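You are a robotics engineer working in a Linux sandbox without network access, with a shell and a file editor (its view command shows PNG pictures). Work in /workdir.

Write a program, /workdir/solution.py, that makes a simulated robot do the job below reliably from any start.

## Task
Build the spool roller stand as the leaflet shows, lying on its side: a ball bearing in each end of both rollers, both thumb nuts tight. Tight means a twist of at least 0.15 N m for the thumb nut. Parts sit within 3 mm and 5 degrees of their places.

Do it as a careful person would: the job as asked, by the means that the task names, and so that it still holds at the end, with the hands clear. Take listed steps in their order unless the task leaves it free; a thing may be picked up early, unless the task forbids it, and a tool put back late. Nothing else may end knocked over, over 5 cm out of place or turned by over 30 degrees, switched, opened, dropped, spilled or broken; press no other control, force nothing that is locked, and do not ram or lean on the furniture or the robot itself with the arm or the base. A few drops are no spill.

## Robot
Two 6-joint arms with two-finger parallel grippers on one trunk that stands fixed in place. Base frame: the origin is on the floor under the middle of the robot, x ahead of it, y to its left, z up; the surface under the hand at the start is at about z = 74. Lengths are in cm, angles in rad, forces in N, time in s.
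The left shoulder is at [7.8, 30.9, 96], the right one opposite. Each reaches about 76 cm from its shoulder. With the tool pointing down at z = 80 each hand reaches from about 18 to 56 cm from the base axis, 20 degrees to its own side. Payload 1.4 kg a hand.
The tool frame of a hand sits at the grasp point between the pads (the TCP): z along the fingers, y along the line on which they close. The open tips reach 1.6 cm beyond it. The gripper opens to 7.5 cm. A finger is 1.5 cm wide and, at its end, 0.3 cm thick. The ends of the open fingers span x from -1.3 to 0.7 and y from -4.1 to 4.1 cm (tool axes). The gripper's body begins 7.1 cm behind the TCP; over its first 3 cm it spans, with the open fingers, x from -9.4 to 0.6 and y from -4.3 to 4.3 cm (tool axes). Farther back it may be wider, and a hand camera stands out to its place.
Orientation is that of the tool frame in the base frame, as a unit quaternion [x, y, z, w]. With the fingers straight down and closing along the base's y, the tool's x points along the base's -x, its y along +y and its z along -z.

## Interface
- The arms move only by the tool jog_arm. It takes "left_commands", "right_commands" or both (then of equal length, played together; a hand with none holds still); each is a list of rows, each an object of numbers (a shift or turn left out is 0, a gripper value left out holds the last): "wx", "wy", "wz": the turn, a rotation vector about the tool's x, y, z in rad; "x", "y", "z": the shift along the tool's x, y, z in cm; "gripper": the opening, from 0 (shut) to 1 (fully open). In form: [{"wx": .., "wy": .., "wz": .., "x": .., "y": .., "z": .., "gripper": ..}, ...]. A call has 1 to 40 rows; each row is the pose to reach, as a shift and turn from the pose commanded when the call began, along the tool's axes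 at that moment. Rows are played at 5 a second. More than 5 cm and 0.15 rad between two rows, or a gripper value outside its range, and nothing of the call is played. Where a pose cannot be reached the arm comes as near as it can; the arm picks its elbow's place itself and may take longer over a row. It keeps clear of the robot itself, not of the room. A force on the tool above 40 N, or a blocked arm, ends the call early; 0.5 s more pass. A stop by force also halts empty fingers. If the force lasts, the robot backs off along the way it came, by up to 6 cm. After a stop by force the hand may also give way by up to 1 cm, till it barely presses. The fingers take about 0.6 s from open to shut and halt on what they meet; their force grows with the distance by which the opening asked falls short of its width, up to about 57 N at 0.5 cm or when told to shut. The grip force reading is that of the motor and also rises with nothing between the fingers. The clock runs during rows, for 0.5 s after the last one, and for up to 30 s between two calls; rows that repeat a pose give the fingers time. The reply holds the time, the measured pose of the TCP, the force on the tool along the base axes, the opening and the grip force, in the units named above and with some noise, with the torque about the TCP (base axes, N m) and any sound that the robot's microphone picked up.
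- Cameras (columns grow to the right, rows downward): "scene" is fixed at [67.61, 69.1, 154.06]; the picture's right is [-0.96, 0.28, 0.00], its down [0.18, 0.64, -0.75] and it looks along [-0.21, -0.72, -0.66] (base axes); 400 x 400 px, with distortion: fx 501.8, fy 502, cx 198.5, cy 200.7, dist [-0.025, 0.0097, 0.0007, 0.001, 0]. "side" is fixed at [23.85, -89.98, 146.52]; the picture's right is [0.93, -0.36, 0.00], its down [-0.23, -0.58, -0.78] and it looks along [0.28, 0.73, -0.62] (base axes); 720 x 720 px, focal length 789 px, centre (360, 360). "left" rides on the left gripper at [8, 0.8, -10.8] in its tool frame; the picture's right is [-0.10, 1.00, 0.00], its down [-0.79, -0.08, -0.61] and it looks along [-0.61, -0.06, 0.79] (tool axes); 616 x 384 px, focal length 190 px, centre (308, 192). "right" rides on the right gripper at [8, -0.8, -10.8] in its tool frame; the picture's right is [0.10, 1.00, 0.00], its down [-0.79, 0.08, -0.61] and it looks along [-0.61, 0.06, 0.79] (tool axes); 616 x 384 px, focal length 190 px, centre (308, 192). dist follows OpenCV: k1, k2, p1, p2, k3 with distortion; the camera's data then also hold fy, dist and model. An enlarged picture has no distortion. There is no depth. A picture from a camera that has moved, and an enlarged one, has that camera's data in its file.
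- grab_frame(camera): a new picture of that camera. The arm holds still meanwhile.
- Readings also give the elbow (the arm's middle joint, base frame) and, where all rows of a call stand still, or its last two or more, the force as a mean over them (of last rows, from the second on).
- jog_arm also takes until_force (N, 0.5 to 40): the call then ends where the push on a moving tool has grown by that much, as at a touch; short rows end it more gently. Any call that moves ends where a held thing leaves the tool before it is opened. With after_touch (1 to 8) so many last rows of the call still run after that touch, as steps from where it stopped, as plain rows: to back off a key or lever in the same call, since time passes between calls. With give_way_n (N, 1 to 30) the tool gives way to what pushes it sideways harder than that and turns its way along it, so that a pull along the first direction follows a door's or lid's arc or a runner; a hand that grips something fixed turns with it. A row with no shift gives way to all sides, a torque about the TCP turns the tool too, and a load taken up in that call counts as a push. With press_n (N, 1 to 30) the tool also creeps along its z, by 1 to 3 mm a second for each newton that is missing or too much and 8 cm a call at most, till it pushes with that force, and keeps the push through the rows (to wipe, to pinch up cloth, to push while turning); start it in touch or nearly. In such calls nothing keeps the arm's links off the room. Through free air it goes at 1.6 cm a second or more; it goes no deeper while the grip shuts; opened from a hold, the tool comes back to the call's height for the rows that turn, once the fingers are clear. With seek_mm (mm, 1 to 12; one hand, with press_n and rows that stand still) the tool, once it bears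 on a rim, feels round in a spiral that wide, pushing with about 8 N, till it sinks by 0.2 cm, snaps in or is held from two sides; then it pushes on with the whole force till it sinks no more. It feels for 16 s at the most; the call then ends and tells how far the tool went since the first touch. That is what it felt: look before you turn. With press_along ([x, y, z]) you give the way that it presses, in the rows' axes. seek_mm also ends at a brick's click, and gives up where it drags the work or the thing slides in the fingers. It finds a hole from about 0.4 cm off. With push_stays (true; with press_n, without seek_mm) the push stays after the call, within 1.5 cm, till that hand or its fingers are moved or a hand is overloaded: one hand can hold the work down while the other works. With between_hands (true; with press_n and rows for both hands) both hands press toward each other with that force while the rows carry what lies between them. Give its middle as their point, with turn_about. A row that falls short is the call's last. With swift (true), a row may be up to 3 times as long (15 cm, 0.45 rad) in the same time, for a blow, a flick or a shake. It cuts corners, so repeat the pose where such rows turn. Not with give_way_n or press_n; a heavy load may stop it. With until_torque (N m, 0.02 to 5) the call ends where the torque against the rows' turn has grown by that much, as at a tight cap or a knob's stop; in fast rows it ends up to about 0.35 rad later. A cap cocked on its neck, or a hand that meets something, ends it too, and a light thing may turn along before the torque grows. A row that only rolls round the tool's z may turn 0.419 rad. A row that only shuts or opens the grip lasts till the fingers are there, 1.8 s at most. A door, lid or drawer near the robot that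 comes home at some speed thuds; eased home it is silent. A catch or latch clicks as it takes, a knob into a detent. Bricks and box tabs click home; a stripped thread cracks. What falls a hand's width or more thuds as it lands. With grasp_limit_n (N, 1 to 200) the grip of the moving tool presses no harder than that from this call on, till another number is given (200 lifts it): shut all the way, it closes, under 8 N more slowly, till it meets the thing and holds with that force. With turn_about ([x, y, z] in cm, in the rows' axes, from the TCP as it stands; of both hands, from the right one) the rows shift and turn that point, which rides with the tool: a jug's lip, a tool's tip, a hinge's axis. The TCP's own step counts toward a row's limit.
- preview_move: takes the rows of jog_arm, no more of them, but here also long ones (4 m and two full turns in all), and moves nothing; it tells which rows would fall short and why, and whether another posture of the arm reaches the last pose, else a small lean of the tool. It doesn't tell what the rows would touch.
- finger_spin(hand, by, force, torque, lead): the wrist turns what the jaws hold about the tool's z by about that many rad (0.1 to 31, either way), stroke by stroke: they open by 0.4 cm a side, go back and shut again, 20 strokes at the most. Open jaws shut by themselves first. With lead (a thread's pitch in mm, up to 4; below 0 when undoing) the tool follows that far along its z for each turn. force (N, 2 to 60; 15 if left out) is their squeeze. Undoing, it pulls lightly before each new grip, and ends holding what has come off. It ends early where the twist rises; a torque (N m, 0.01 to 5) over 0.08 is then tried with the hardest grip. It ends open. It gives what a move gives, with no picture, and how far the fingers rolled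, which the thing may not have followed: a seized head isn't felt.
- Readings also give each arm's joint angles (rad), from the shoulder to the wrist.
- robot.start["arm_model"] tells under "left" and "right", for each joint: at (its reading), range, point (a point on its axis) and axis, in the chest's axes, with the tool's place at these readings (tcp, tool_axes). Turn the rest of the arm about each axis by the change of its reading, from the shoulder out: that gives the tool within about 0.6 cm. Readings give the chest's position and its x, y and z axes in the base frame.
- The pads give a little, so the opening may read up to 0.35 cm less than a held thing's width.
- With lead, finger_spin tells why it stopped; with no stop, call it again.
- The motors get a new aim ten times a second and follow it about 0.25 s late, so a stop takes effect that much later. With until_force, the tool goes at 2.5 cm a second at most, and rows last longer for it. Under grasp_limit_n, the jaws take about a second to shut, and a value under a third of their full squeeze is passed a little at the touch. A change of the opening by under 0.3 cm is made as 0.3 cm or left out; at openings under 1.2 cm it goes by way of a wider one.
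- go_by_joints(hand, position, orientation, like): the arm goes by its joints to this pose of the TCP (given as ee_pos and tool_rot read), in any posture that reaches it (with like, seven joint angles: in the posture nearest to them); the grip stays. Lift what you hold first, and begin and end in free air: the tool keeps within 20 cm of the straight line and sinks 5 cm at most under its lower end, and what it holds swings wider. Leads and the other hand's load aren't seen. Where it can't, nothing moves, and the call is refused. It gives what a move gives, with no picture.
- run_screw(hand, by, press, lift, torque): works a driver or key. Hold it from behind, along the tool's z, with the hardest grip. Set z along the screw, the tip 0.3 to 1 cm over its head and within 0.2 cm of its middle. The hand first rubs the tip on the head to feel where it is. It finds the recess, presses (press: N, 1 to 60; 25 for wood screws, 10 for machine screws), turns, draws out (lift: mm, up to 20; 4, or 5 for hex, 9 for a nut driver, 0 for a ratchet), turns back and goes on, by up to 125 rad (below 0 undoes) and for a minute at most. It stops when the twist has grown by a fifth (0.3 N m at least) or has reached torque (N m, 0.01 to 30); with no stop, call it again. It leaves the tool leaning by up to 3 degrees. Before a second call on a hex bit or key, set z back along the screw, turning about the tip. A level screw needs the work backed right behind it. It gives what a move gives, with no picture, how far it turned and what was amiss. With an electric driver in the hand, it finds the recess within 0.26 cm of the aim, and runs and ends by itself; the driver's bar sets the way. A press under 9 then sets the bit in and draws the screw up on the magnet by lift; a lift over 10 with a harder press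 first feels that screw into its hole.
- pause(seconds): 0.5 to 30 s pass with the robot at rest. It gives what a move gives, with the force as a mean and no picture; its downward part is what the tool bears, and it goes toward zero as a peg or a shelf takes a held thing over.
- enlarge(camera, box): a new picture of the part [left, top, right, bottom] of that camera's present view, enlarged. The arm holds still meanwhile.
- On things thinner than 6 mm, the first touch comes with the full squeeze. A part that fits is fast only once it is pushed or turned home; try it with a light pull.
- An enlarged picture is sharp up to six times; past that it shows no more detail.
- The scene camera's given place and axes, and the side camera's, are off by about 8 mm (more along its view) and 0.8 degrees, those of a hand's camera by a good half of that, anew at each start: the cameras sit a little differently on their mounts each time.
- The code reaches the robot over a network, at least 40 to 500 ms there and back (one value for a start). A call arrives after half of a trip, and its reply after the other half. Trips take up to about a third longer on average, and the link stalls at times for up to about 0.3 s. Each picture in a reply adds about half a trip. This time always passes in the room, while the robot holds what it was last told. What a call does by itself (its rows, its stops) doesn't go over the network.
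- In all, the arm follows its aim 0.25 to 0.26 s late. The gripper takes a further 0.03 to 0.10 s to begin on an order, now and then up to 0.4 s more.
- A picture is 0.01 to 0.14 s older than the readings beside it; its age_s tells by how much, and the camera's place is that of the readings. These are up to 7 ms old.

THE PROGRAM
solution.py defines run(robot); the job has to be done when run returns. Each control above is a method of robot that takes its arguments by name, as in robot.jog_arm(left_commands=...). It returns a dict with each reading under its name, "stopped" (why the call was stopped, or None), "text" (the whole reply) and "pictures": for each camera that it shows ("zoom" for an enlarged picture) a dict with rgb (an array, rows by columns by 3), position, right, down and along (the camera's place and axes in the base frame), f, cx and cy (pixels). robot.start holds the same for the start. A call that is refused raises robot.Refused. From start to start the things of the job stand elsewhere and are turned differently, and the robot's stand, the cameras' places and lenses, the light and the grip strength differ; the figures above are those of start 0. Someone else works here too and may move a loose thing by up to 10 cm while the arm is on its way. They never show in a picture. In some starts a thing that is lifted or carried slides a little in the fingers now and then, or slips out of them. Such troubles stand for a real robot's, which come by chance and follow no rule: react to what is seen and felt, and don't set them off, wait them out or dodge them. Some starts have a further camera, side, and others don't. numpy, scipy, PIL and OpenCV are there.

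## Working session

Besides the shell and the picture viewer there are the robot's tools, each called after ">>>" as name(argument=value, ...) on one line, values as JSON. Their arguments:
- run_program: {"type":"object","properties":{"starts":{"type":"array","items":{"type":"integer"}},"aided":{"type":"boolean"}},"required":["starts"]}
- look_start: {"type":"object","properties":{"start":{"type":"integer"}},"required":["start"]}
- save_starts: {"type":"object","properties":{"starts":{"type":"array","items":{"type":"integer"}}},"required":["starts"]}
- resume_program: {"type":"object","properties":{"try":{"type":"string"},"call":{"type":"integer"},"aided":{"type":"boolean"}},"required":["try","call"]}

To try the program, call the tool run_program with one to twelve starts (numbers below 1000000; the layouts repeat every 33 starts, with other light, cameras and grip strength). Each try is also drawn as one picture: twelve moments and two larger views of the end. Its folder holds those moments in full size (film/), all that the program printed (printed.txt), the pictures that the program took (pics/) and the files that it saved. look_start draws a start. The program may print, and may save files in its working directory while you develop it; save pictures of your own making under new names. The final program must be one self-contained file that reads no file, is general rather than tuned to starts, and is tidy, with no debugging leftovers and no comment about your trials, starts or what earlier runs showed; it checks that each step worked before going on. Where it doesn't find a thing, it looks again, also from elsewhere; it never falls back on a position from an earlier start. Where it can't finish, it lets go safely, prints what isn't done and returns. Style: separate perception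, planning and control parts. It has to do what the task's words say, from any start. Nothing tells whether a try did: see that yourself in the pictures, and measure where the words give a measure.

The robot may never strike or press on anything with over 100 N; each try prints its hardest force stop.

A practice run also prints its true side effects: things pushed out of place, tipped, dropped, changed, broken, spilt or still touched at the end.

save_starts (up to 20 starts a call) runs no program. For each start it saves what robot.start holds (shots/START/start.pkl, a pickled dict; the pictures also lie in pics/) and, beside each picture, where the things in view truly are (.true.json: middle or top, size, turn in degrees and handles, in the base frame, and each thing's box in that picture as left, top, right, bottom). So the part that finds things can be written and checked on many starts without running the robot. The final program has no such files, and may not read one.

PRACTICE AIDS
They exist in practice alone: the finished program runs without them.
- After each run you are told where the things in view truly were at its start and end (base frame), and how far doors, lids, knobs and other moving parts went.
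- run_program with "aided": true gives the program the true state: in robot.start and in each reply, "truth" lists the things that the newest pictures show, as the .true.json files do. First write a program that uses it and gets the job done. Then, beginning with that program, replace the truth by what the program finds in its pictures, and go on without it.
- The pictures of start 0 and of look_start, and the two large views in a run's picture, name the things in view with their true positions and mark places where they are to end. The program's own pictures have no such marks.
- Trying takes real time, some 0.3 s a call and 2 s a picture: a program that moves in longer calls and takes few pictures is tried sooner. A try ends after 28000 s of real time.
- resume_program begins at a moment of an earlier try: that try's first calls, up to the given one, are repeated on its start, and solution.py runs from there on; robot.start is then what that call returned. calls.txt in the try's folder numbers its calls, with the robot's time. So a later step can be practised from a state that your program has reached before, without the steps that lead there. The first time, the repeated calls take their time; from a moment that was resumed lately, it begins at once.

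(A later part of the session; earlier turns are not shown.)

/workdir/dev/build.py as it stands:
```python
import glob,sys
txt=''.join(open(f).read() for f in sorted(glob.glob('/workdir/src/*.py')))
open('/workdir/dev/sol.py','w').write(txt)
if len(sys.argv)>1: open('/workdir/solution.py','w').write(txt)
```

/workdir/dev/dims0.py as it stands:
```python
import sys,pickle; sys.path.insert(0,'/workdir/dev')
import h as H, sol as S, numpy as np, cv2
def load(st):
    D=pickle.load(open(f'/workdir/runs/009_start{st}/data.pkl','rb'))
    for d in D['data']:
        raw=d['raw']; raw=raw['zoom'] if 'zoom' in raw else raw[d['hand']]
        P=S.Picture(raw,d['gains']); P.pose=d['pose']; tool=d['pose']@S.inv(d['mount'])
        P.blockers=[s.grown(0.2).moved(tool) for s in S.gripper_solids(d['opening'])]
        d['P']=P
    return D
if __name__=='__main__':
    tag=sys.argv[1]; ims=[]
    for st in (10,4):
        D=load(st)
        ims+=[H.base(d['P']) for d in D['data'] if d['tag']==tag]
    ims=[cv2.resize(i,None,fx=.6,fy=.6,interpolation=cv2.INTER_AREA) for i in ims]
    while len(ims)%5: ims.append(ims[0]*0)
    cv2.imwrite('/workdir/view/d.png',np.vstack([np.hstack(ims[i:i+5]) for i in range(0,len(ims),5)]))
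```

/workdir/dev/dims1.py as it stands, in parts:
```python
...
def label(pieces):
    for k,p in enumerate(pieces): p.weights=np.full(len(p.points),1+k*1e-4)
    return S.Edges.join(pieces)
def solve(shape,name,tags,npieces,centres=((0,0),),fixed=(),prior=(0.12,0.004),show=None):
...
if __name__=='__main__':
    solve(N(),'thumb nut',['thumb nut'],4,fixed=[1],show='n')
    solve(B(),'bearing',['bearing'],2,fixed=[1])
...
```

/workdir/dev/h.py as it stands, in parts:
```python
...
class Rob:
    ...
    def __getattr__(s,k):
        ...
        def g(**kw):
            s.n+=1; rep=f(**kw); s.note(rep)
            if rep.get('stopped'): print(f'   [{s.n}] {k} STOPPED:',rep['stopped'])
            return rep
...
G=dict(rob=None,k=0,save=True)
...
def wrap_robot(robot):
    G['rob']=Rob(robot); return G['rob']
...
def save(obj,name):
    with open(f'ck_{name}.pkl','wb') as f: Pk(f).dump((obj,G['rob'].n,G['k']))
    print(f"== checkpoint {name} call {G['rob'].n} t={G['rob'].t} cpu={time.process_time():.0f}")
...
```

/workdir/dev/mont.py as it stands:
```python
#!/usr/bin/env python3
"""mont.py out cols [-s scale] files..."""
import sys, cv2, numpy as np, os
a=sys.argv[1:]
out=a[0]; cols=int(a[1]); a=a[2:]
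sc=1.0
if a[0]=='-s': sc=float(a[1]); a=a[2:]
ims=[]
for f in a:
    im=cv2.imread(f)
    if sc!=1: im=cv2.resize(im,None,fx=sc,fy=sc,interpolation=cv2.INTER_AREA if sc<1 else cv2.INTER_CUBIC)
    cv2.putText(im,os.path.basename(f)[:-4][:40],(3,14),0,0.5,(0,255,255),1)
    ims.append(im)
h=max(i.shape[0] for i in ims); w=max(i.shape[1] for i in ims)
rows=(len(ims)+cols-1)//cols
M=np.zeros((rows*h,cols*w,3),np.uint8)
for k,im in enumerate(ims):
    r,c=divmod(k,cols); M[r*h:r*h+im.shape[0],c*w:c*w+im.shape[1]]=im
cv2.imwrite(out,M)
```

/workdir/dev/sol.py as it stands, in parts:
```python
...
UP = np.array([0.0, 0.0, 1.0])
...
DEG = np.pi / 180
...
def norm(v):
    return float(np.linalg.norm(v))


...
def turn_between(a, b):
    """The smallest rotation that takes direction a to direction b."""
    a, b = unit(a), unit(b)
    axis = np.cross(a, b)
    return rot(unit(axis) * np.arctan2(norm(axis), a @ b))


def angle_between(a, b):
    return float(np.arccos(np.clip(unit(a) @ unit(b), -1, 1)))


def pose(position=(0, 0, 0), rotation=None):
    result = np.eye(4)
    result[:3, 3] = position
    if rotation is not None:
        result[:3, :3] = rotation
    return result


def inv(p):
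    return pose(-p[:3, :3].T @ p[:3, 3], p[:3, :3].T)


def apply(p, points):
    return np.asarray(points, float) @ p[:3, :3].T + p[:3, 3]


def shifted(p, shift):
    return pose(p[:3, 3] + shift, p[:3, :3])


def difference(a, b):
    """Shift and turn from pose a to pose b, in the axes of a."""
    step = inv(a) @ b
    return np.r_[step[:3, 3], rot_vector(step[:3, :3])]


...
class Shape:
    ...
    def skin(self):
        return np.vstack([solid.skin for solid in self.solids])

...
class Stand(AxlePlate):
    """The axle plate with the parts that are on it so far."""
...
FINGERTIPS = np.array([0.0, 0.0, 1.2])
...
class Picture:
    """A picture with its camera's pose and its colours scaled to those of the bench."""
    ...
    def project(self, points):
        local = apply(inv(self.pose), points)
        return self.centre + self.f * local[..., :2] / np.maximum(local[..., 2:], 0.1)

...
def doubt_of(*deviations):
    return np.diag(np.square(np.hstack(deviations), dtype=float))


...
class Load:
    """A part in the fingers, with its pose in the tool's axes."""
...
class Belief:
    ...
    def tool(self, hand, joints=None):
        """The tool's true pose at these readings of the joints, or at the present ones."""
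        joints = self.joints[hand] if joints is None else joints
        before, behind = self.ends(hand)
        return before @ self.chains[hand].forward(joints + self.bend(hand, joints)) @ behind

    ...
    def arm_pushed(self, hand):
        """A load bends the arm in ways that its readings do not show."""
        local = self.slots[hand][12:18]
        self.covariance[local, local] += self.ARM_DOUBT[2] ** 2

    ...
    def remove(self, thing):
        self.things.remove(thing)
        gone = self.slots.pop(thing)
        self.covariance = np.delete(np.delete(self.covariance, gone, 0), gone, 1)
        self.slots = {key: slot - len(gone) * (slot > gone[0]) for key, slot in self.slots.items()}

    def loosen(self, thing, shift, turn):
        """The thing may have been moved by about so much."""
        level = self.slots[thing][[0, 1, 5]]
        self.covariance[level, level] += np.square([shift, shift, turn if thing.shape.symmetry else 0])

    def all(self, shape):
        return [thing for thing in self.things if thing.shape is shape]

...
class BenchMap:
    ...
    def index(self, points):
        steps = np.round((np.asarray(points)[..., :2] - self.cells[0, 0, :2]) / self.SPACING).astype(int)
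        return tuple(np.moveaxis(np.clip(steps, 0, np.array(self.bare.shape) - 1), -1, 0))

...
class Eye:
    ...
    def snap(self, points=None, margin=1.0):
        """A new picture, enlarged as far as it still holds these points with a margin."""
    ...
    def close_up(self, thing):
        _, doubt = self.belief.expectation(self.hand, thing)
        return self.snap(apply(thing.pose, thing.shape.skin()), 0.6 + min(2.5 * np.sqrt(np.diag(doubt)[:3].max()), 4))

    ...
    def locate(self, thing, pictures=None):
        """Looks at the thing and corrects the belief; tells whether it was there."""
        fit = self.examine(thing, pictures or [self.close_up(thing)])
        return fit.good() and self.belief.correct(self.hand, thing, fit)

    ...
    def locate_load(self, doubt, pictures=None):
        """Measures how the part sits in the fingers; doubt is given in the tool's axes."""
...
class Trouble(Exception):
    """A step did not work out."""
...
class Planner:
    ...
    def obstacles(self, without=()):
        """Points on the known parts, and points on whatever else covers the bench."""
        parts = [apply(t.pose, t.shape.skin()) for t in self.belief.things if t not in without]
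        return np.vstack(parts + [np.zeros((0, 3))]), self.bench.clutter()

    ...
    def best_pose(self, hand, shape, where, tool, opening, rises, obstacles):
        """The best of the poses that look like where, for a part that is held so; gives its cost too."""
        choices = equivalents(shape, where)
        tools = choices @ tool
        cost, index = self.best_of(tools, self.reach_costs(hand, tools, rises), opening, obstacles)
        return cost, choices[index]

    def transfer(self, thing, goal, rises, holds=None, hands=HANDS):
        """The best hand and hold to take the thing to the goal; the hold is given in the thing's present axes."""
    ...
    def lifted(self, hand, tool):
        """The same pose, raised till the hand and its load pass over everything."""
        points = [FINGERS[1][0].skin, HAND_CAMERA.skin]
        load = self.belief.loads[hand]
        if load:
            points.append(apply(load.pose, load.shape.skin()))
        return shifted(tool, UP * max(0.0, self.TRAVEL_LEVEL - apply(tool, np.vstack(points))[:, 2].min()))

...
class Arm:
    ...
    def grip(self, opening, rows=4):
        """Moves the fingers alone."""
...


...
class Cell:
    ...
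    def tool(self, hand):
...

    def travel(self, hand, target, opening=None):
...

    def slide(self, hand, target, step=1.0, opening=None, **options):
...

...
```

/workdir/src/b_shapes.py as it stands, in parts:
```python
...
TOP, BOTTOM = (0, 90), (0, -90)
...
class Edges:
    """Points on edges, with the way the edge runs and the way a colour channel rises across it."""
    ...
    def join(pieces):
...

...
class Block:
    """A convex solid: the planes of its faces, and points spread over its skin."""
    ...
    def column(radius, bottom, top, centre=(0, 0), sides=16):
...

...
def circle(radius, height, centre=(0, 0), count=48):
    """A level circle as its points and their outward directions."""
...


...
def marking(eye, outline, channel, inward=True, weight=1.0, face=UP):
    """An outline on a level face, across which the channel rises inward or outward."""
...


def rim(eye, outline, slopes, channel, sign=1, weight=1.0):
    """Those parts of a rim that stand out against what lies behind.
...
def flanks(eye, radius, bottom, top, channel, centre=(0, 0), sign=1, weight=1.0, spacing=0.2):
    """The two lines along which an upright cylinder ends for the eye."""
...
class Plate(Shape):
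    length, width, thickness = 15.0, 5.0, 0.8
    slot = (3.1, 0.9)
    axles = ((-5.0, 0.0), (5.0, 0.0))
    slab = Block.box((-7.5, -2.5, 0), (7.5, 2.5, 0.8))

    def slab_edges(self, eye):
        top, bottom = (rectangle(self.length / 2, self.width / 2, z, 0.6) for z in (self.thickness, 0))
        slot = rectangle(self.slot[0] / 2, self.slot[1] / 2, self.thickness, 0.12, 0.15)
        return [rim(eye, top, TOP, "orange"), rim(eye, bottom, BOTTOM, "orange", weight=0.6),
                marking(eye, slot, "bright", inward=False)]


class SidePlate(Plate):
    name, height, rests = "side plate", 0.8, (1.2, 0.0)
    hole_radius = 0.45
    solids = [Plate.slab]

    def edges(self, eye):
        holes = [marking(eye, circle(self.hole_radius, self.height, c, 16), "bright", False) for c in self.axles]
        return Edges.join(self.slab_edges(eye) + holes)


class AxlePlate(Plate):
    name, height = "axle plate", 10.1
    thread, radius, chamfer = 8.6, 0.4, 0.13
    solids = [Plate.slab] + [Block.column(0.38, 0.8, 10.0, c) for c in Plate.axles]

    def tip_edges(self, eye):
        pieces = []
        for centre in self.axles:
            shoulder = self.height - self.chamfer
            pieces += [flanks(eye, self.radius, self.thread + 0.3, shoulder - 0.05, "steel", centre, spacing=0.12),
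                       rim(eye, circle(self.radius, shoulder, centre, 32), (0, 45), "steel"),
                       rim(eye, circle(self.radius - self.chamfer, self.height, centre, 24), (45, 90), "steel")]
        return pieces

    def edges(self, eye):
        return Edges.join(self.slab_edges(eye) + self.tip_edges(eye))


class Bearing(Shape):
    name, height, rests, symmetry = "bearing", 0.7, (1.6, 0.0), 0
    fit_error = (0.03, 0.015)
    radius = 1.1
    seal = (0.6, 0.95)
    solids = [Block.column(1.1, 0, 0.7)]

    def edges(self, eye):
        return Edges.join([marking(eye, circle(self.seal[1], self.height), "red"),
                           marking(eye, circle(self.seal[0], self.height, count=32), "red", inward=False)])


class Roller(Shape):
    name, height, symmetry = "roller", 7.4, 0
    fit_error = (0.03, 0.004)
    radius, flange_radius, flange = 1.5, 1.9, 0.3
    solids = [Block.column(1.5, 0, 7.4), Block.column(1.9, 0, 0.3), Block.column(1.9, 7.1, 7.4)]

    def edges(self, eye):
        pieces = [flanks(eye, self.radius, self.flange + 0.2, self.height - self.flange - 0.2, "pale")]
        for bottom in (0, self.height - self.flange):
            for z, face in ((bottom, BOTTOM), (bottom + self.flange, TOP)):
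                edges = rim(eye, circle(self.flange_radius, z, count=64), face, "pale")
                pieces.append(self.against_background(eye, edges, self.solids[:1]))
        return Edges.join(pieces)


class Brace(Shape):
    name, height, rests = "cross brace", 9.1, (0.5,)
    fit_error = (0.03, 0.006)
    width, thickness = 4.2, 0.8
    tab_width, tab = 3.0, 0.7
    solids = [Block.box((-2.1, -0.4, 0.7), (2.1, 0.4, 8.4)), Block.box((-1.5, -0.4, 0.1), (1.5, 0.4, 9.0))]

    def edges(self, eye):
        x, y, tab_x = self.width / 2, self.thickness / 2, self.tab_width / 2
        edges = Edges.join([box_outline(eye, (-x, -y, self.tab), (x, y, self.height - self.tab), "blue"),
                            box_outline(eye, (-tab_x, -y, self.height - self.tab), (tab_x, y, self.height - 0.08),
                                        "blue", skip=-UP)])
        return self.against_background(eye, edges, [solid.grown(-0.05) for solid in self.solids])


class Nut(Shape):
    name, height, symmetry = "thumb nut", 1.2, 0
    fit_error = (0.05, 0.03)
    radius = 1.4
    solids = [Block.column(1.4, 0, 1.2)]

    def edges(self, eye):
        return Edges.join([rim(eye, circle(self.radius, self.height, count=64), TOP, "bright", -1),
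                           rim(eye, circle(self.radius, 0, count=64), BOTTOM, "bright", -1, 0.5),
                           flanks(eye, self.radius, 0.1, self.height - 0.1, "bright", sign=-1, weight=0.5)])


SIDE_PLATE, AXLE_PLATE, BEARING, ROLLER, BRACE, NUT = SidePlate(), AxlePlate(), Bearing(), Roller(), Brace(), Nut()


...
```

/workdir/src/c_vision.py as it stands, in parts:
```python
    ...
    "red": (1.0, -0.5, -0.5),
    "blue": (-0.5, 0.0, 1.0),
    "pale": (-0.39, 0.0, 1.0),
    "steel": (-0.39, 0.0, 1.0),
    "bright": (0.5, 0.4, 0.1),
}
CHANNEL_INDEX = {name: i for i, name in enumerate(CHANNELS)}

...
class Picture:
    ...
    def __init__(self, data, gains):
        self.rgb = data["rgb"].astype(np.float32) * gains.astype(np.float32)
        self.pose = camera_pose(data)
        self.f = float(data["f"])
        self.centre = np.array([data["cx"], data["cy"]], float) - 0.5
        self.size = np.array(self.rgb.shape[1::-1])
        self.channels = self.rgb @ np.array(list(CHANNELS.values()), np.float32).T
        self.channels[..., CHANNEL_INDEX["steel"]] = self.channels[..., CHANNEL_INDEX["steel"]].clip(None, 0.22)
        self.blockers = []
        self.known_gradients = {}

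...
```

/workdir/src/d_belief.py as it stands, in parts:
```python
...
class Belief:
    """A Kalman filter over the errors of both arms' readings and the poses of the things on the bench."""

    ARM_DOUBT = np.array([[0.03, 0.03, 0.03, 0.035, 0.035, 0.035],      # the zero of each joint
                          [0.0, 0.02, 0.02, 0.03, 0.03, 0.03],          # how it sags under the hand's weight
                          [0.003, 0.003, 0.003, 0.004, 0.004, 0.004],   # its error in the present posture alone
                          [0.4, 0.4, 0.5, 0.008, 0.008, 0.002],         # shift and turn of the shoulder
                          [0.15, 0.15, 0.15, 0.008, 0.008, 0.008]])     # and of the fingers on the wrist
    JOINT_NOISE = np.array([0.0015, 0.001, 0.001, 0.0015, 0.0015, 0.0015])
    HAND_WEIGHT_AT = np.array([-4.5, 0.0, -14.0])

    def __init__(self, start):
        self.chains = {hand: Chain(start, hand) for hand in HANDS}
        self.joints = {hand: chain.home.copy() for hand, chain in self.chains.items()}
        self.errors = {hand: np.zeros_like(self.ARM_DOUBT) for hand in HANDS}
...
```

View /workdir/view/x.png

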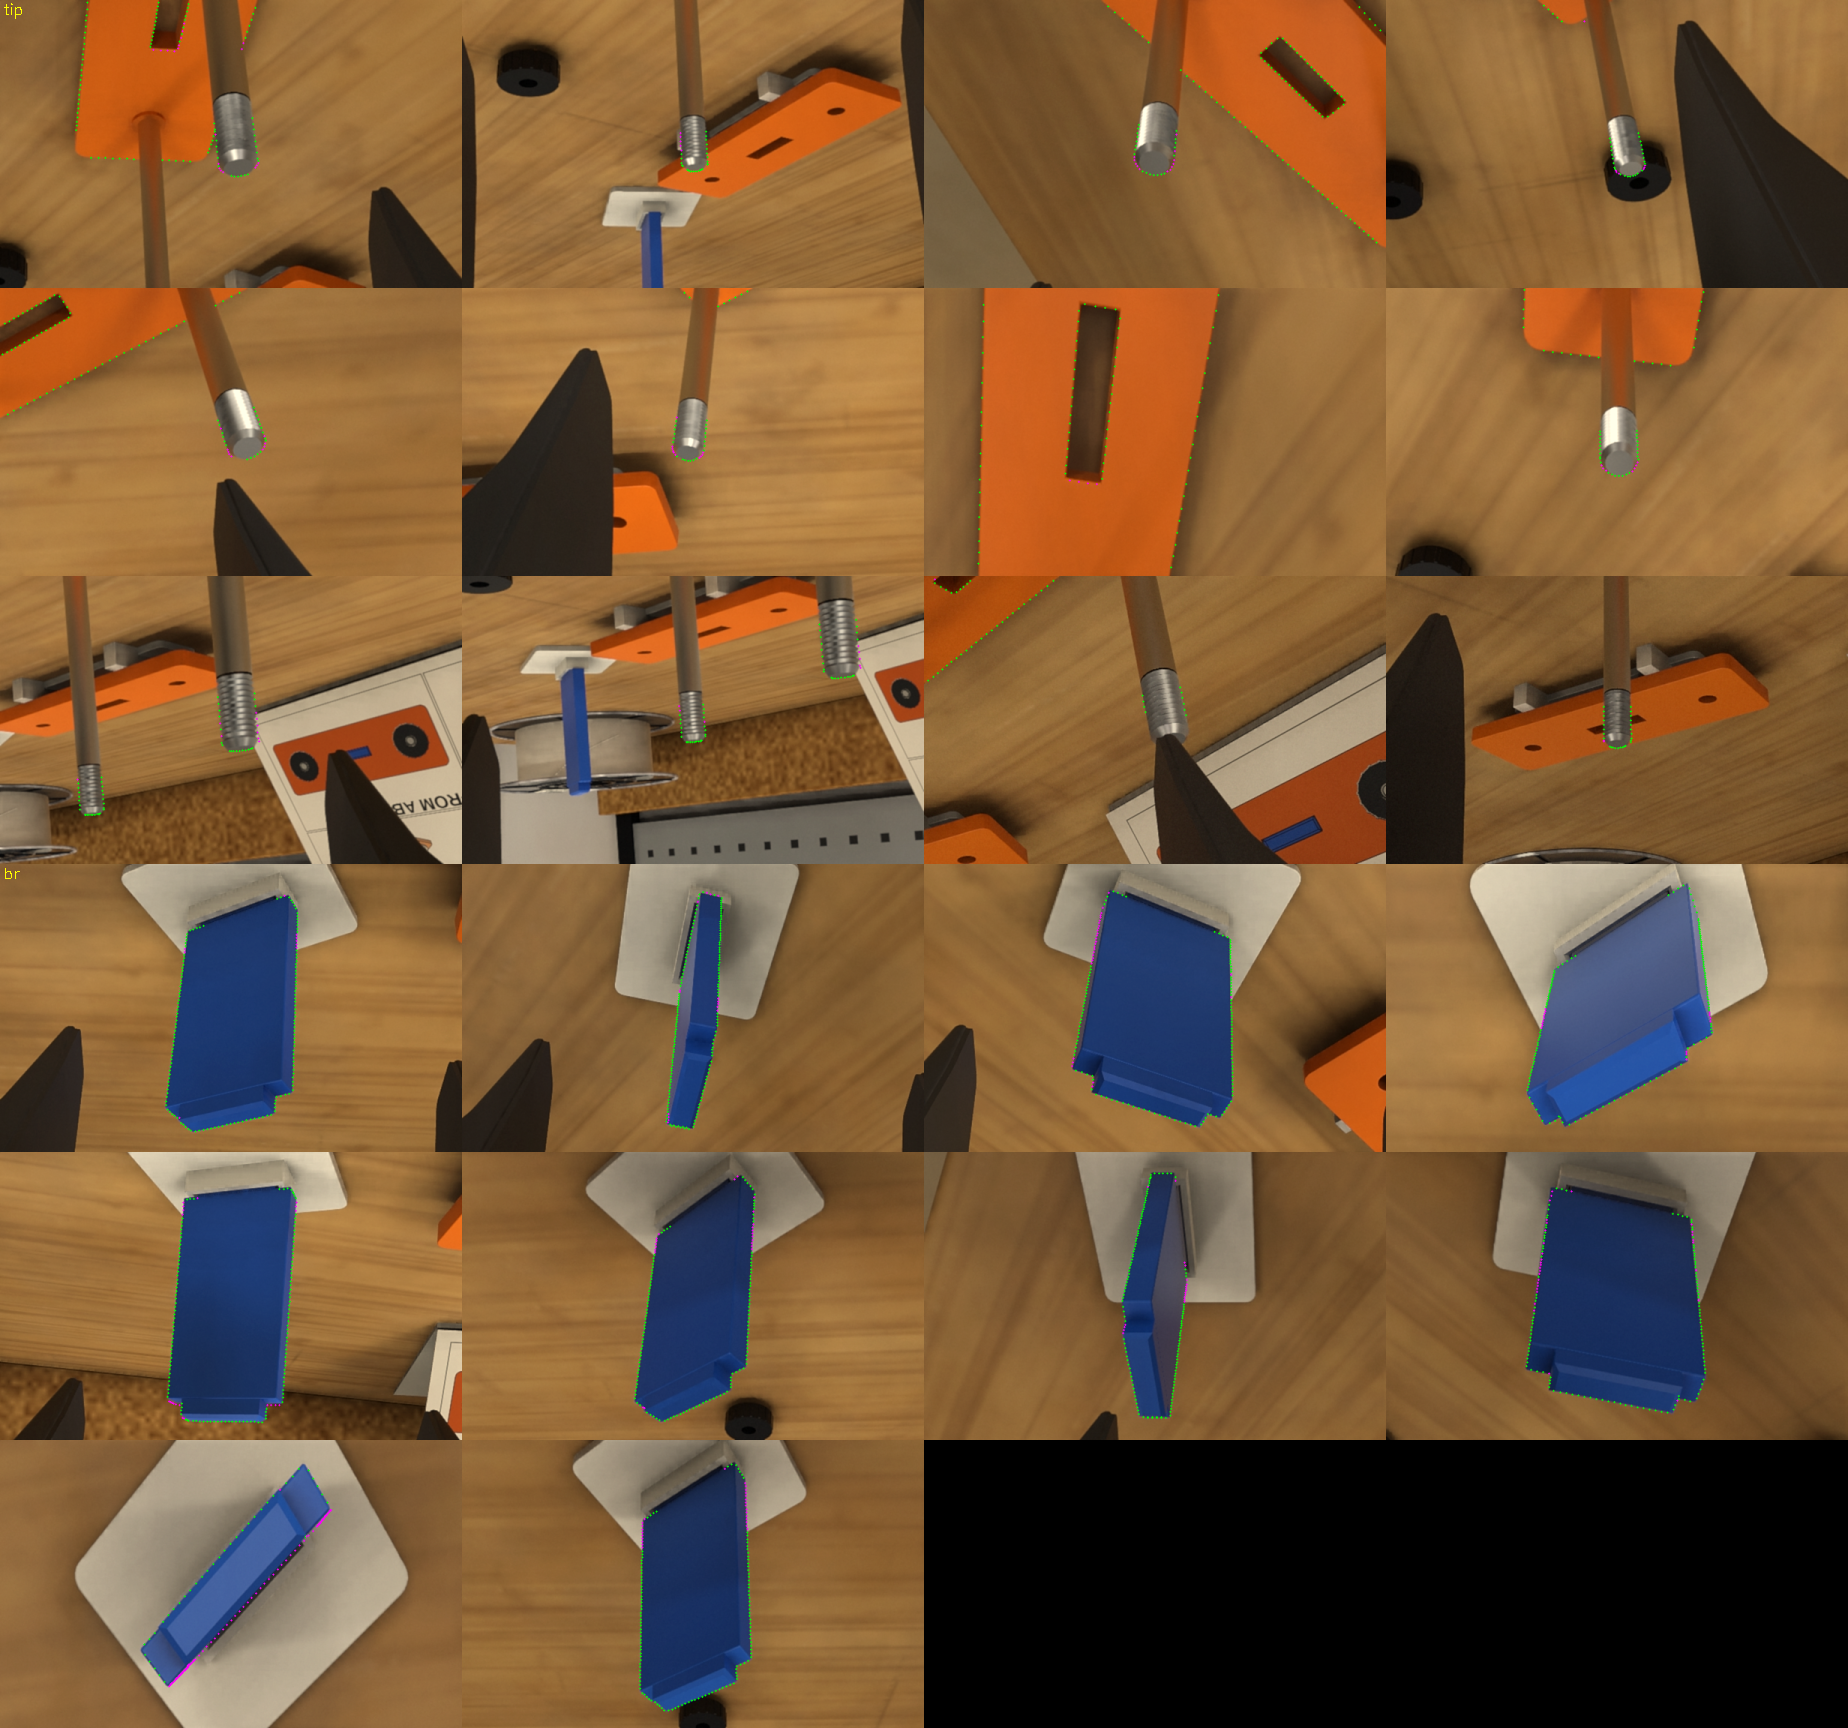

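```bash
cd /workdir
python3 - <<'E'
import re
p='/workdir/src/b_shapes.py'; s=open(p).read()
s=s.replace("slot = (3.1, 0.9)\n    axles = ((-5.0, 0.0), (5.0, 0.0))","slot = (3.07, 0.87)\n    axles = ((-5.2, 0.0), (5.2, 0.0))")
s=s.replace("hole_radius = 0.45","hole_radius = 0.436")
s=s.replace('name, height = "axle plate", 10.1\n','name, height = "axle plate", 10.15\n')
s=s.replace("seal = (0.6, 0.95)","seal = (0.617, 0.933)")
s=s.replace("radius, flange_radius, flange = 1.5, 1.9, 0.3","radius, flange_radius, flange, mouth = 1.5, 1.9, 0.3, 1.2")
s=s.replace('''        pieces = [flanks(eye, self.radius, self.flange + 0.2, self.height - self.flange - 0.2, "pale")]
''','''        pieces = [flanks(eye, self.radius, self.flange + 0.2, self.height - self.flange - 0.2, "pale"),
                  marking(eye, circle(self.mouth, self.height, count=40), "bright", inward=False)]
''')
a=s.index("class Nut(Shape)"); b=s.index("SIDE_PLATE, AXLE_PLATE, BEARING")
s=s[:a]+'''class Nut(Shape):
    name, height, symmetry = "thumb nut", 1.4, 0
    fit_error = (0.04, 0.02)
    radius, boss, bore = 1.4, 0.4, 0.43
    solids = [Block.column(1.4, 0.4, 1.4), Block.column(0.7, 0, 0.4)]

    def edges(self, eye):
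        return Edges.join([rim(eye, circle(self.radius, self.height, count=64), TOP, "dark"),
                           rim(eye, circle(self.radius, self.boss, count=64), BOTTOM, "dark"),
                           flanks(eye, self.radius + 0.03, self.boss + 0.1, self.height - 0.1, "dark", weight=0.5),
                           marking(eye, circle(self.bore, self.height, count=16), "dark")])


'''+s[b:]
open(p,'w').write(s)
p='/workdir/src/c_vision.py'; s=open(p).read()
s=s.replace('"blue": (-0.5, 0.0, 1.0),','"blue": (-0.8, 0.0, 0.8),')
s=s.replace('''    "bright": (0.5, 0.4, 0.1),
}''','''    "bright": (0.5, 0.4, 0.1),
    "dark": (0.5, 0.4, 0.1),
}''')
s=s.replace('''        self.channels[..., CHANNEL_INDEX["steel"]] = self.channels[..., CHANNEL_INDEX["steel"]].clip(None, 0.22)
''','''        steel, dark = (self.channels[..., CHANNEL_INDEX[name]] for name in ("steel", "dark"))
        steel[:], dark[:] = steel.clip(None, 0.22), -np.sqrt(dark + 0.01)
''')
open(p,'w').write(s)
p='/workdir/src/d_belief.py'; s=open(p).read()
s=s.replace("[0.03, 0.03, 0.03, 0.035, 0.035, 0.035],  ","[0.03, 0.03, 0.03, 0.045, 0.045, 0.055],  ")
s=s.replace("[0.4, 0.4, 0.5, 0.008, 0.008, 0.002],  ","[0.7, 0.7, 0.7, 0.012, 0.014, 0.002],  ")
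open(p,'w').write(s)
E
python3 dev/build.py; cd dev; cat > dims2.py <<'E'
from dims1 import *
class N2(Nut):
    def edges(s,eye):
        e=Nut.edges(s,eye); z=e.points[:,2]; r=np.hypot(*e.points[:,:2].T)
        e.weights=1+1e-4*np.select([r<.5,r>1.42,z<.5],[3,2,1],0); return e
solve(N2(),'thumb nut',['thumb nut'],4,fixed=[1],show='n')
class BR(Brace):
    def edges(s,eye): return label([Brace.edges(s,eye)])
solve(BR(),'cross brace',['cross brace'],1,show='br')
E
python3 dims2.py; cat ../runs/009_start10/printed.txt | tail -20; ls ../runs/009_start10/film
```

```text
thumb nut 6 pics; rms 0.2 mean pose shift [ 0.01 -0.03 -0.01 -0.    0.    0.  ]
  piece 0 dr 0.004 dz -0.000  +- 0.006 0.000 n 231
  piece 1 dr 0.001 dz 0.011  +- 0.007 0.016 n 152
  piece 2 dr 0.006 dz -0.000  +- 0.008 0.200 n 30
  piece 3 dr 0.002 dz 0.014  +- 0.004 0.011 n 91
cross brace 10 pics; rms 0.23 mean pose shift [ 0.04 -0.01 -0.   -0.   -0.    0.  ]
  piece 0 dr -0.003 dz -0.006  +- 0.004 0.046 n 1492
   fit 122 [130] thumb nut   46/ 72 at [ 38.25 -20.45  74.23] d [-0.02 -0.07  0.23] [-0.2  -0.31 -0.01] sd [0.07 0.07 0.06]
   fit 123 [132] axle plate 187/210 at [35.24 -3.21 73.97] d [ 0.01  0.06 -0.03] [-0.22  0.04 -0.14] sd [0.2  0.24 0.22]
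   fit 124 [132] side plate 191/196 at [ 52.14 -19.42  75.18] d [-0.03  0.02  0.01] [0.16 0.1  0.04] sd [0.09 0.07 0.06]
   fit 125 [132] cross brac 148/155 at [ 54.91 -34.52  74.56] d [-0.01  0.04  0.05] [-0.09 -0.09  0.28] sd [0.04 0.07 0.05]
   fit 126 [132] roller      79/ 93 at [44.71 36.38 74.05] d [-0.06  0.01  0.04] [ 0.08 -0.01  0.05] sd [0.09 0.05 0.07]
   fit 127 [133] thumb nut   48/ 72 at [ 38.33 -20.43  74.14] d [ 0.04 -0.02  0.14] [ 2.45 -1.76  0.02] sd [0.08 0.07 0.06]
axle plate   [35.19 -3.23 74.  ] -61 None err [-0.01 -0.03] -0.0
side plate   [ 52.12 -19.45  75.17] -88 None err [ 0.02 -0.05] 0.3
cross brace  [ 54.87 -34.54  74.52] -63 None err [-0.03 -0.04] 0.2
roller       [53.54 11.53 74.  ] 169 None err [0.04 0.03] 0.0
roller       [44.77 36.38 74.01] 14 None err [-0.03  0.08] 0.0
bearing      [34.7 32.8 75.6] -97 None err [0. 0.] 0.0
bearing      [33.4 22.5 75.6] -97 None err [0. 0.] 0.0
bearing      [34.  27.6 75.6] -97 None err [0. 0.] 0.0
bearing      [32.8 17.3 75.6] -97 None err [0. 0.] 0.0
thumb nut    [ 38.3 -20.4  74. ] -29 None err [0. 0.] 0.0
thumb nut    [ 27.4 -18.7  74. ] 50 None err [0. 0.] 0.0
left [[-9.0, 9.0, 5.0, -16.0, -43.0, 56.0], [0.0, 7.0, -1.0, 26.0, 6.0, 0.0], [-0.0, -0.0, 0.0, -0.0, -0.0, -0.0]] [[-0.11, 0.55, 0.24], [0.1, 0.02, 0.02]] [[4.0, -14.0, 0.0], [6.0, 2.0, -3.0]]
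right [[6.0, 15.0, -12.0, 46.0, 29.0, -16.0], [0.0, 4.0, 1.0, 21.0, 4.0, -0.0], [-0.0, -2.0, 1.0, -0.0, 0.0, -0.0]] [[0.72, 0.35, -0.17], [0.13, -0.03, 0.02]] [[-3.0, -12.0, 0.0], [-8.0, 3.0, -0.0]]
== checkpoint survey call 134 t=270.7 cpu=16
00_0s.png
01_24s.png
02_40s.png
03_62s.png
04_81s.png
05_99s.png
06_112s.png
07_139s.png
08_169s.png
09_206s.png
10_242s.png
11_271s.png
```

```bash
cd /workdir && cat > src/i_hands.py <<'E'


# ======================================================================================
# The job: taking a part and fitting it
# ======================================================================================

GRIP_DOUBT = doubt_of(0.3, 0.04, 0.3, 0.01, 0.1, 0.01)


@dataclass
class Seat:
    """Where a part belongs on the stand, and how far above that it first touches and is let go."""
    shape: Shape
    pose: np.ndarray
    entry: float
    release: float


def seated(shape, x, z, entry, release):
    return Seat(shape, pose((x, 0, z)), entry - z, release)


def squared(in_hand):
    """Flat pads centre a part between them and take its roll away."""
    axis = in_hand[:3, 2]
    result = pose(in_hand[:3, 3], turn_between(axis, axis * [1, 0, 1]) @ in_hand[:3, :3])
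    return result


class Fitter:
    """Takes parts and puts them on the stand."""

    def __init__(self, cell, stand):
        self.cell, self.belief, self.planner, self.stand = cell, cell.belief, cell.planner, stand

    def pick(self, hand, thing, hold):
        cell, arm, eye = self.cell, self.cell.arms[hand], self.cell.eyes[hand]
        rise = max(thing.shape.height + 3.2 - hold.tool[2, 3], 2.5)
        cell.travel(hand, shifted(thing.pose @ hold.tool, UP * rise), hold.opening)
        self.belief.loosen(thing, 0.2, 0.02)
        if not eye.locate(thing):
            raise Trouble(f"the {thing.shape.name} is not where it was")
        cell.slide(hand, shifted(thing.pose @ hold.tool, UP * (rise - 1)), 0.7, settle=0)
        cell.slide(hand, thing.pose @ hold.tool, 0.6)
        self.belief.loosen(thing, 0.05, 0.01)
        if not eye.locate(thing):
            raise Trouble(f"the {thing.shape.name} is not between the fingers")
        print("   pick miss", difference(thing.pose @ hold.tool, cell.tool(hand)) * [10, 10, 10, 57, 57, 57])
        in_hand = inv(cell.tool(hand)) @ thing.pose
        arm.grip(hold.width + 0.2, 2)
        arm.grip(0, 4)
        print("   width", arm.width, arm.reply[hand + "_gripper_force"])
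        if not -0.45 < arm.width - hold.width < 0.25:
            raise Trouble(f"the fingers missed the {thing.shape.name}")
        in_hand = squared(in_hand)
        middle = in_hand[:3, 3] + in_hand[:3, 2] * ((FINGERTIPS - in_hand[:3, 3]) @ in_hand[:3, 2])
        self.belief.loads[hand] = Load(thing.shape, shifted(in_hand, middle * [0, -1, 0]), arm.width)
        self.belief.remove(thing)
        cell.slide(hand, shifted(cell.tool(hand), UP * 2.5), 0.5, free=False)
        self.belief.arm_pushed(hand)
        if not eye.locate_load(GRIP_DOUBT):
            raise Trouble(f"the {thing.shape.name} is not in the fingers")

    def measure(self, hand, seat):
        """Looks at the stand and the part in the fingers."""
        eye, load = self.cell.eyes[hand], self.belief.loads[hand]
        near = np.vstack([apply(self.cell.tool(hand) @ load.pose, load.shape.skin()),
                          apply(self.stand.pose @ seat.pose, UP * (seat.entry - 1.5))])
        pictures = [eye.close_up(self.stand), eye.snap(near, 0.8)]
        if not eye.locate_load(GRIP_DOUBT, pictures[1:]):
            raise Trouble(f"the {load.shape.name} is not in the fingers")
        if not eye.locate(self.stand, pictures):
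            raise Trouble("the stand is not where it was")

    def offset(self, hand, seat):
        return difference(self.stand.pose @ seat.pose, self.cell.tool(hand) @ self.belief.loads[hand].pose)

    def above(self, hand, seat, rise):
        return self.stand.pose @ shifted(seat.pose, UP * rise) @ inv(self.belief.loads[hand].pose)

    def line_up(self, hand, seat):
        self.belief.loosen(self.stand, 0.2, 0.02)
        self.cell.travel(hand, self.above(hand, seat, seat.entry + 2.2))
        for rise in (1.0, 0.25):
            self.measure(hand, seat)
            print("   offset", self.offset(hand, seat) * [10, 10, 10, 57, 57, 57])
            self.cell.slide(hand, self.above(hand, seat, seat.entry + rise), 0.3)
        self.measure(hand, seat)
        print("   offset", self.offset(hand, seat) * [10, 10, 10, 57, 57, 57])

    def lower(self, hand, seat, rise, step):
        self.cell.slide(hand, self.above(hand, seat, rise), step, free=False)
        print("   lowered", rise, self.offset(hand, seat) * [10, 10, 10, 57, 57, 57], self.cell.arms[hand].reply[hand + "_force"])

    def let_go(self, hand):
        arm, load = self.cell.arms[hand], self.belief.loads[hand]
        arm.grip(load.width + 0.5, 3)
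        arm.grip(load.width + 1.0, 2)
        self.belief.loads[hand] = None
        self.belief.arm_pushed(hand)

    def plan(self, things, seat):
        goal = self.stand.pose @ shifted(seat.pose, UP * seat.release)
        rises = (0, seat.entry - seat.release + 2.5)
        cost, hand, hold, thing = min((self.planner.transfer(t, goal, rises) + (t,) for t in things), key=lambda p: p[0])
        print("   plan", seat.shape.name, round(cost, 2), hand, hold and round(angle_between(hold.tool[:3, 2], -UP) / DEG))
        return hand, hold, thing

    def turned_seat(self, hand, seat):
        load = self.belief.loads[hand]
        goal = self.stand.pose @ shifted(seat.pose, UP * seat.release)
        rises = (0, seat.entry - seat.release + 2.5)
        cost, goal = self.planner.best_pose(hand, seat.shape, goal, inv(load.pose), load.width + 1.0, rises, self.planner.obstacles())
        print("   place cost", cost)
        return replace(seat, pose=shifted(inv(self.stand.pose) @ goal, -UP * seat.release))

    def record(self, seat):
        self.stand.shape = Stand(getattr(self.stand.shape, "parts", []) + [(seat.shape, seat.pose)])
E
python3 dev/build.py
cat >> dev/h.py <<'E'
def tr(names,tag=''):
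    out=[]
    for t in G['rob'].tr:
        if any(n in t['name'] for n in names): out.append(f"{t['name'].split()[-1] if 'plate' not in t['name'] else t['name']} {t['centre']} y{t['yaw']:.0f} t{t['tilt']} z{t['foot_top_z']}")
    print('   TRUTH',tag,' | '.join(out))
def shot(name,cam='side',pts=None,r=9):
    """enlarged outside view"""
    rob=G['rob']; pics=rob.start['pictures'] if cam in rob.start.get('pictures',{}) else None
    os.makedirs('f',exist_ok=True); G['k']+=1
    d=G.setdefault('cam_'+cam,None) or rob.grab_frame(camera=cam)['pictures'][cam]; G['cam_'+cam]=d
    P=S.Picture(d,np.ones(3)); c=P.project(np.array(pts,float)); h=max(r*P.f/S.norm(P.pose[:3,3]-pts),P.size[0]/12)
    c=np.clip(c,h,P.size-h)
    im=rob.enlarge(camera=cam,box=[float(v) for v in np.r_[c-h,c+h]])['pictures']['zoom']['rgb']
    cv2.imwrite(f"f/{G['k']:03d}_{name}.jpg",im[...,::-1])
@contextlib.contextmanager
def logged():
    with open('log.txt','w',buffering=1) as f, contextlib.redirect_stdout(f):
        try: yield
        except Exception: print(traceback.format_exc())
    print(open('log.txt').read()[-300:])
E
cat > solution.py <<'E'
import sys,os,pickle; sys.path.insert(0,'/workdir/dev')
import h as H, sol as S, numpy as np
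def run(robot):
  with H.logged():
    rob=H.wrap_robot(robot); cell=H.load('/workdir/runs/009_start10/ck_survey.pkl'); b=cell.belief
    stand=b.all(S.AXLE_PLATE)[0]; F=S.Fitter(cell,stand)
    for x in (-5.2,5.2):
        seat=S.seated(S.BEARING,x,0.9,10.15,0.8)
        hand,hold,thing=F.plan(b.all(S.BEARING),seat)
        F.pick(hand,thing,hold); H.tr(['bearing','peg'])
        seat=F.turned_seat(hand,seat)
        F.line_up(hand,seat); H.tr(['bearing','axle'])
        H.save((cell,F,seat),'line%d'%x)
        F.lower(hand,seat,seat.entry-0.8,0.15); F.measure(hand,seat); print(F.offset(hand,seat)); H.tr(['bearing','axle'])
        F.lower(hand,seat,seat.release,0.5); F.measure(hand,seat); print(F.offset(hand,seat)); H.tr(['bearing','axle'])
        F.let_go(hand); F.record(seat)
        cell.slide(hand,cell.planner.lifted(hand,cell.tool(hand)),1.2)
        b.loosen(stand,0.3,0.03); cell.eyes[hand].locate(stand); H.tr(['bearing','axle'])
    H.save((cell,F),'bearings')
E
```

```text
(no output)
```

>>> resume_program(try="009_start10", call=134, aided=true)

```text
start 10: the program ran to its end; ended at 287 s after 7 calls; force stops 0; side effects: none; picture: runs/010_start10/film.png
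truly, at the start (base frame, cm): axle plate middle [35.2, -3.2, 79.0], turned -61.0 degrees; ball bearing middle [34.7, 32.8, 75.9], turned -97.0 degrees; flanged roller middle [53.5, 11.5, 77.7], turned 169.0 degrees; ball bearing middle [33.4, 22.5, 75.9], turned -97.0 degrees; ball bearing middle [34.0, 27.6, 75.9], turned -97.0 degrees; flanged roller middle [44.8, 36.3, 77.7], turned 14.0 degrees; ball bearing middle [32.8, 17.3, 75.9], turned -97.0 degrees; cross brace middle [54.9, -34.5, 79.0], turned -63.0 degrees; side plate middle [52.1, -19.4, 75.6], turned -88.0 degrees; thumb nut middle [38.3, -20.4, 74.7], turned -29.0 degrees; thumb nut middle [27.4, -18.7, 74.7], turned 50.0 degrees; peg board middle [33.7, 25.1, 75.1], turned -97.0 degrees; plate rest middle [52.1, -19.4, 74.6], turned -88.0 degrees; brace holder middle [54.9, -34.5, 74.6], turned -63.0 degrees
truly, at the end (base frame, cm): axle plate middle [35.2, -3.2, 79.0], turned -61.0 degrees; ball bearing middle [34.7, 32.8, 75.9], turned -97.0 degrees; flanged roller middle [53.5, 11.5, 77.7], turned 169.0 degrees; ball bearing middle [33.4, 22.5, 75.9], turned -97.0 degrees; ball bearing middle [34.0, 27.6, 75.9], turned -97.0 degrees; flanged roller middle [44.8, 36.3, 77.7], turned 14.0 degrees; ball bearing middle [32.8, 17.3, 75.9], turned -97.0 degrees; cross brace middle [54.9, -34.5, 79.0], turned -63.0 degrees; side plate middle [52.1, -19.4, 75.6], turned -88.0 degrees; thumb nut middle [38.3, -20.4, 74.7], turned -29.0 degrees; thumb nut middle [27.4, -18.7, 74.7], turned 50.0 degrees; peg board middle [33.7, 25.1, 75.1], turned -97.0 degrees; brace holder middle [54.9, -34.5, 74.6], turned -63.0 degrees; plate rest middle [52.1, -19.4, 74.6], turned -88.0 degrees
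: yield
         ^^^^^
  File "solution.py", line 10, in run
    F.pick(hand,thing,hold); H.tr(['bearing','peg'])
    ~~~~~~^^^^^^^^^^^^^^^^^
  File "/workdir/dev/sol.py", line 1547, in pick
    raise Trouble(f"the fingers missed the {thing.shape.name}")
sol.Trouble: the fingers missed the bearing
```

```bash
cd /workdir && cat runs/010_start10/log.txt | cut -c1-220; tail -8 runs/010_start10/calls.txt | cut -c1-250; python3 dev/mont.py view/x.png 2 runs/010_start10/f/*.jpg
```

```text
   plan bearing 1.51 left 20
   fit 128 [136] bearing     80/ 80 at [34.62 32.77 75.63] d [ 0.03 -0.07  0.03] [-0.32 -0.12 -0.  ] sd [0.26 0.31 0.13]
   fit 129 [139] bearing     80/ 80 at [34.59 32.8  75.61] d [-0.01 -0.05  0.01] [-0.41 -0.23  0.01] sd [0.13 0.17 0.1 ]
   pick miss [-12.67   0.22 -41.33  -0.02   0.04  -0.13]
   width 0.0 41.9
Traceback (most recent call last):
  File "/workdir/dev/h.py", line 97, in logged
    try: yield
         ^^^^^
  File "solution.py", line 10, in run
    F.pick(hand,thing,hold); H.tr(['bearing','peg'])
    ~~~~~~^^^^^^^^^^^^^^^^^
  File "/workdir/dev/sol.py", line 1547, in pick
    raise Trouble(f"the fingers missed the {thing.shape.name}")
sol.Trouble: the fingers missed the bearing

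134 270.7 s jog_arm
135 276.5 s jog_arm
136 276.7 s enlarge
137 279.4 s jog_arm
138 283.1 s jog_arm
139 283.4 s enlarge
140 285.1 s jog_arm
141 286.8 s jog_arm
```

View /workdir/view/x.png

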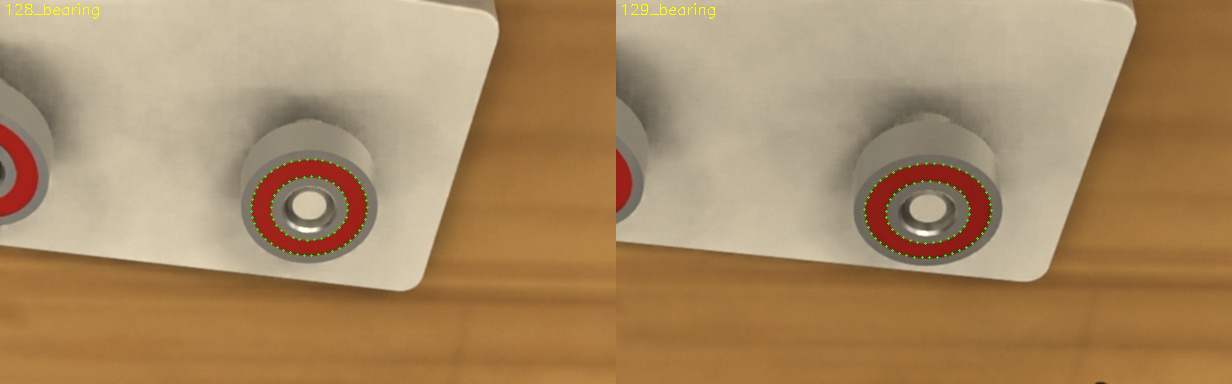

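```bash
cd /workdir && python3 - <<'E'
p='/workdir/dev/h.py'; s=open(p).read()
s=s.replace("""            if rep.get('stopped'): print""","""            if G.get('text') and k not in('enlarge','grab_frame'): print(f'   [{s.n}] {k}',len(kw.get('left_commands') or kw.get('right_commands') or []),'rows:',rep['text'].replace('\\n',' | ') if G['text']>1 else ' | '.join(l for l in rep['text'].split('\\n') if not l.startswith(('left_','right_','chest','t:'))))
            if rep.get('stopped'): print""")
open(p,'w').write(s)
E
sed -i 's/stand=b.all/H.G["text"]=2; stand=b.all/' solution.py
```

```text
(no output)
```

>>> resume_program(try="009_start10", call=134, aided=true)

```text
start 10: the program ran to its end; ended at 287 s after 7 calls; force stops 0; side effects: none; picture: runs/011_start10/film.png
truly, at the start (base frame, cm): axle plate middle [35.2, -3.2, 79.0], turned -61.0 degrees; ball bearing middle [34.7, 32.8, 75.9], turned -97.0 degrees; flanged roller middle [53.5, 11.5, 77.7], turned 169.0 degrees; ball bearing middle [33.4, 22.5, 75.9], turned -97.0 degrees; ball bearing middle [34.0, 27.6, 75.9], turned -97.0 degrees; flanged roller middle [44.8, 36.3, 77.7], turned 14.0 degrees; ball bearing middle [32.8, 17.3, 75.9], turned -97.0 degrees; cross brace middle [54.9, -34.5, 79.0], turned -63.0 degrees; side plate middle [52.1, -19.4, 75.6], turned -88.0 degrees; thumb nut middle [38.3, -20.4, 74.7], turned -29.0 degrees; thumb nut middle [27.4, -18.7, 74.7], turned 50.0 degrees; peg board middle [33.7, 25.1, 75.1], turned -97.0 degrees; plate rest middle [52.1, -19.4, 74.6], turned -88.0 degrees; brace holder middle [54.9, -34.5, 74.6], turned -63.0 degrees
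truly, at the end (base frame, cm): axle plate middle [35.2, -3.2, 79.0], turned -61.0 degrees; ball bearing middle [34.7, 32.8, 75.9], turned -97.0 degrees; flanged roller middle [53.5, 11.5, 77.7], turned 169.0 degrees; ball bearing middle [33.4, 22.5, 75.9], turned -97.0 degrees; ball bearing middle [34.0, 27.6, 75.9], turned -97.0 degrees; flanged roller middle [44.8, 36.3, 77.7], turned 14.0 degrees; ball bearing middle [32.8, 17.3, 75.9], turned -97.0 degrees; cross brace middle [54.9, -34.5, 79.0], turned -63.0 degrees; side plate middle [52.1, -19.4, 75.6], turned -88.0 degrees; thumb nut middle [38.3, -20.4, 74.7], turned -29.0 degrees; thumb nut middle [27.4, -18.7, 74.7], turned 50.0 degrees; peg board middle [33.7, 25.1, 75.1], turned -97.0 degrees; brace holder middle [54.9, -34.5, 74.6], turned -63.0 degrees; plate rest middle [52.1, -19.4, 74.6], turned -88.0 degrees
: yield
         ^^^^^
  File "solution.py", line 10, in run
    F.pick(hand,thing,hold); H.tr(['bearing','peg'])
    ~~~~~~^^^^^^^^^^^^^^^^^
  File "/workdir/dev/sol.py", line 1547, in pick
    raise Trouble(f"the fingers missed the {thing.shape.name}")
sol.Trouble: the fingers missed the bearing
```

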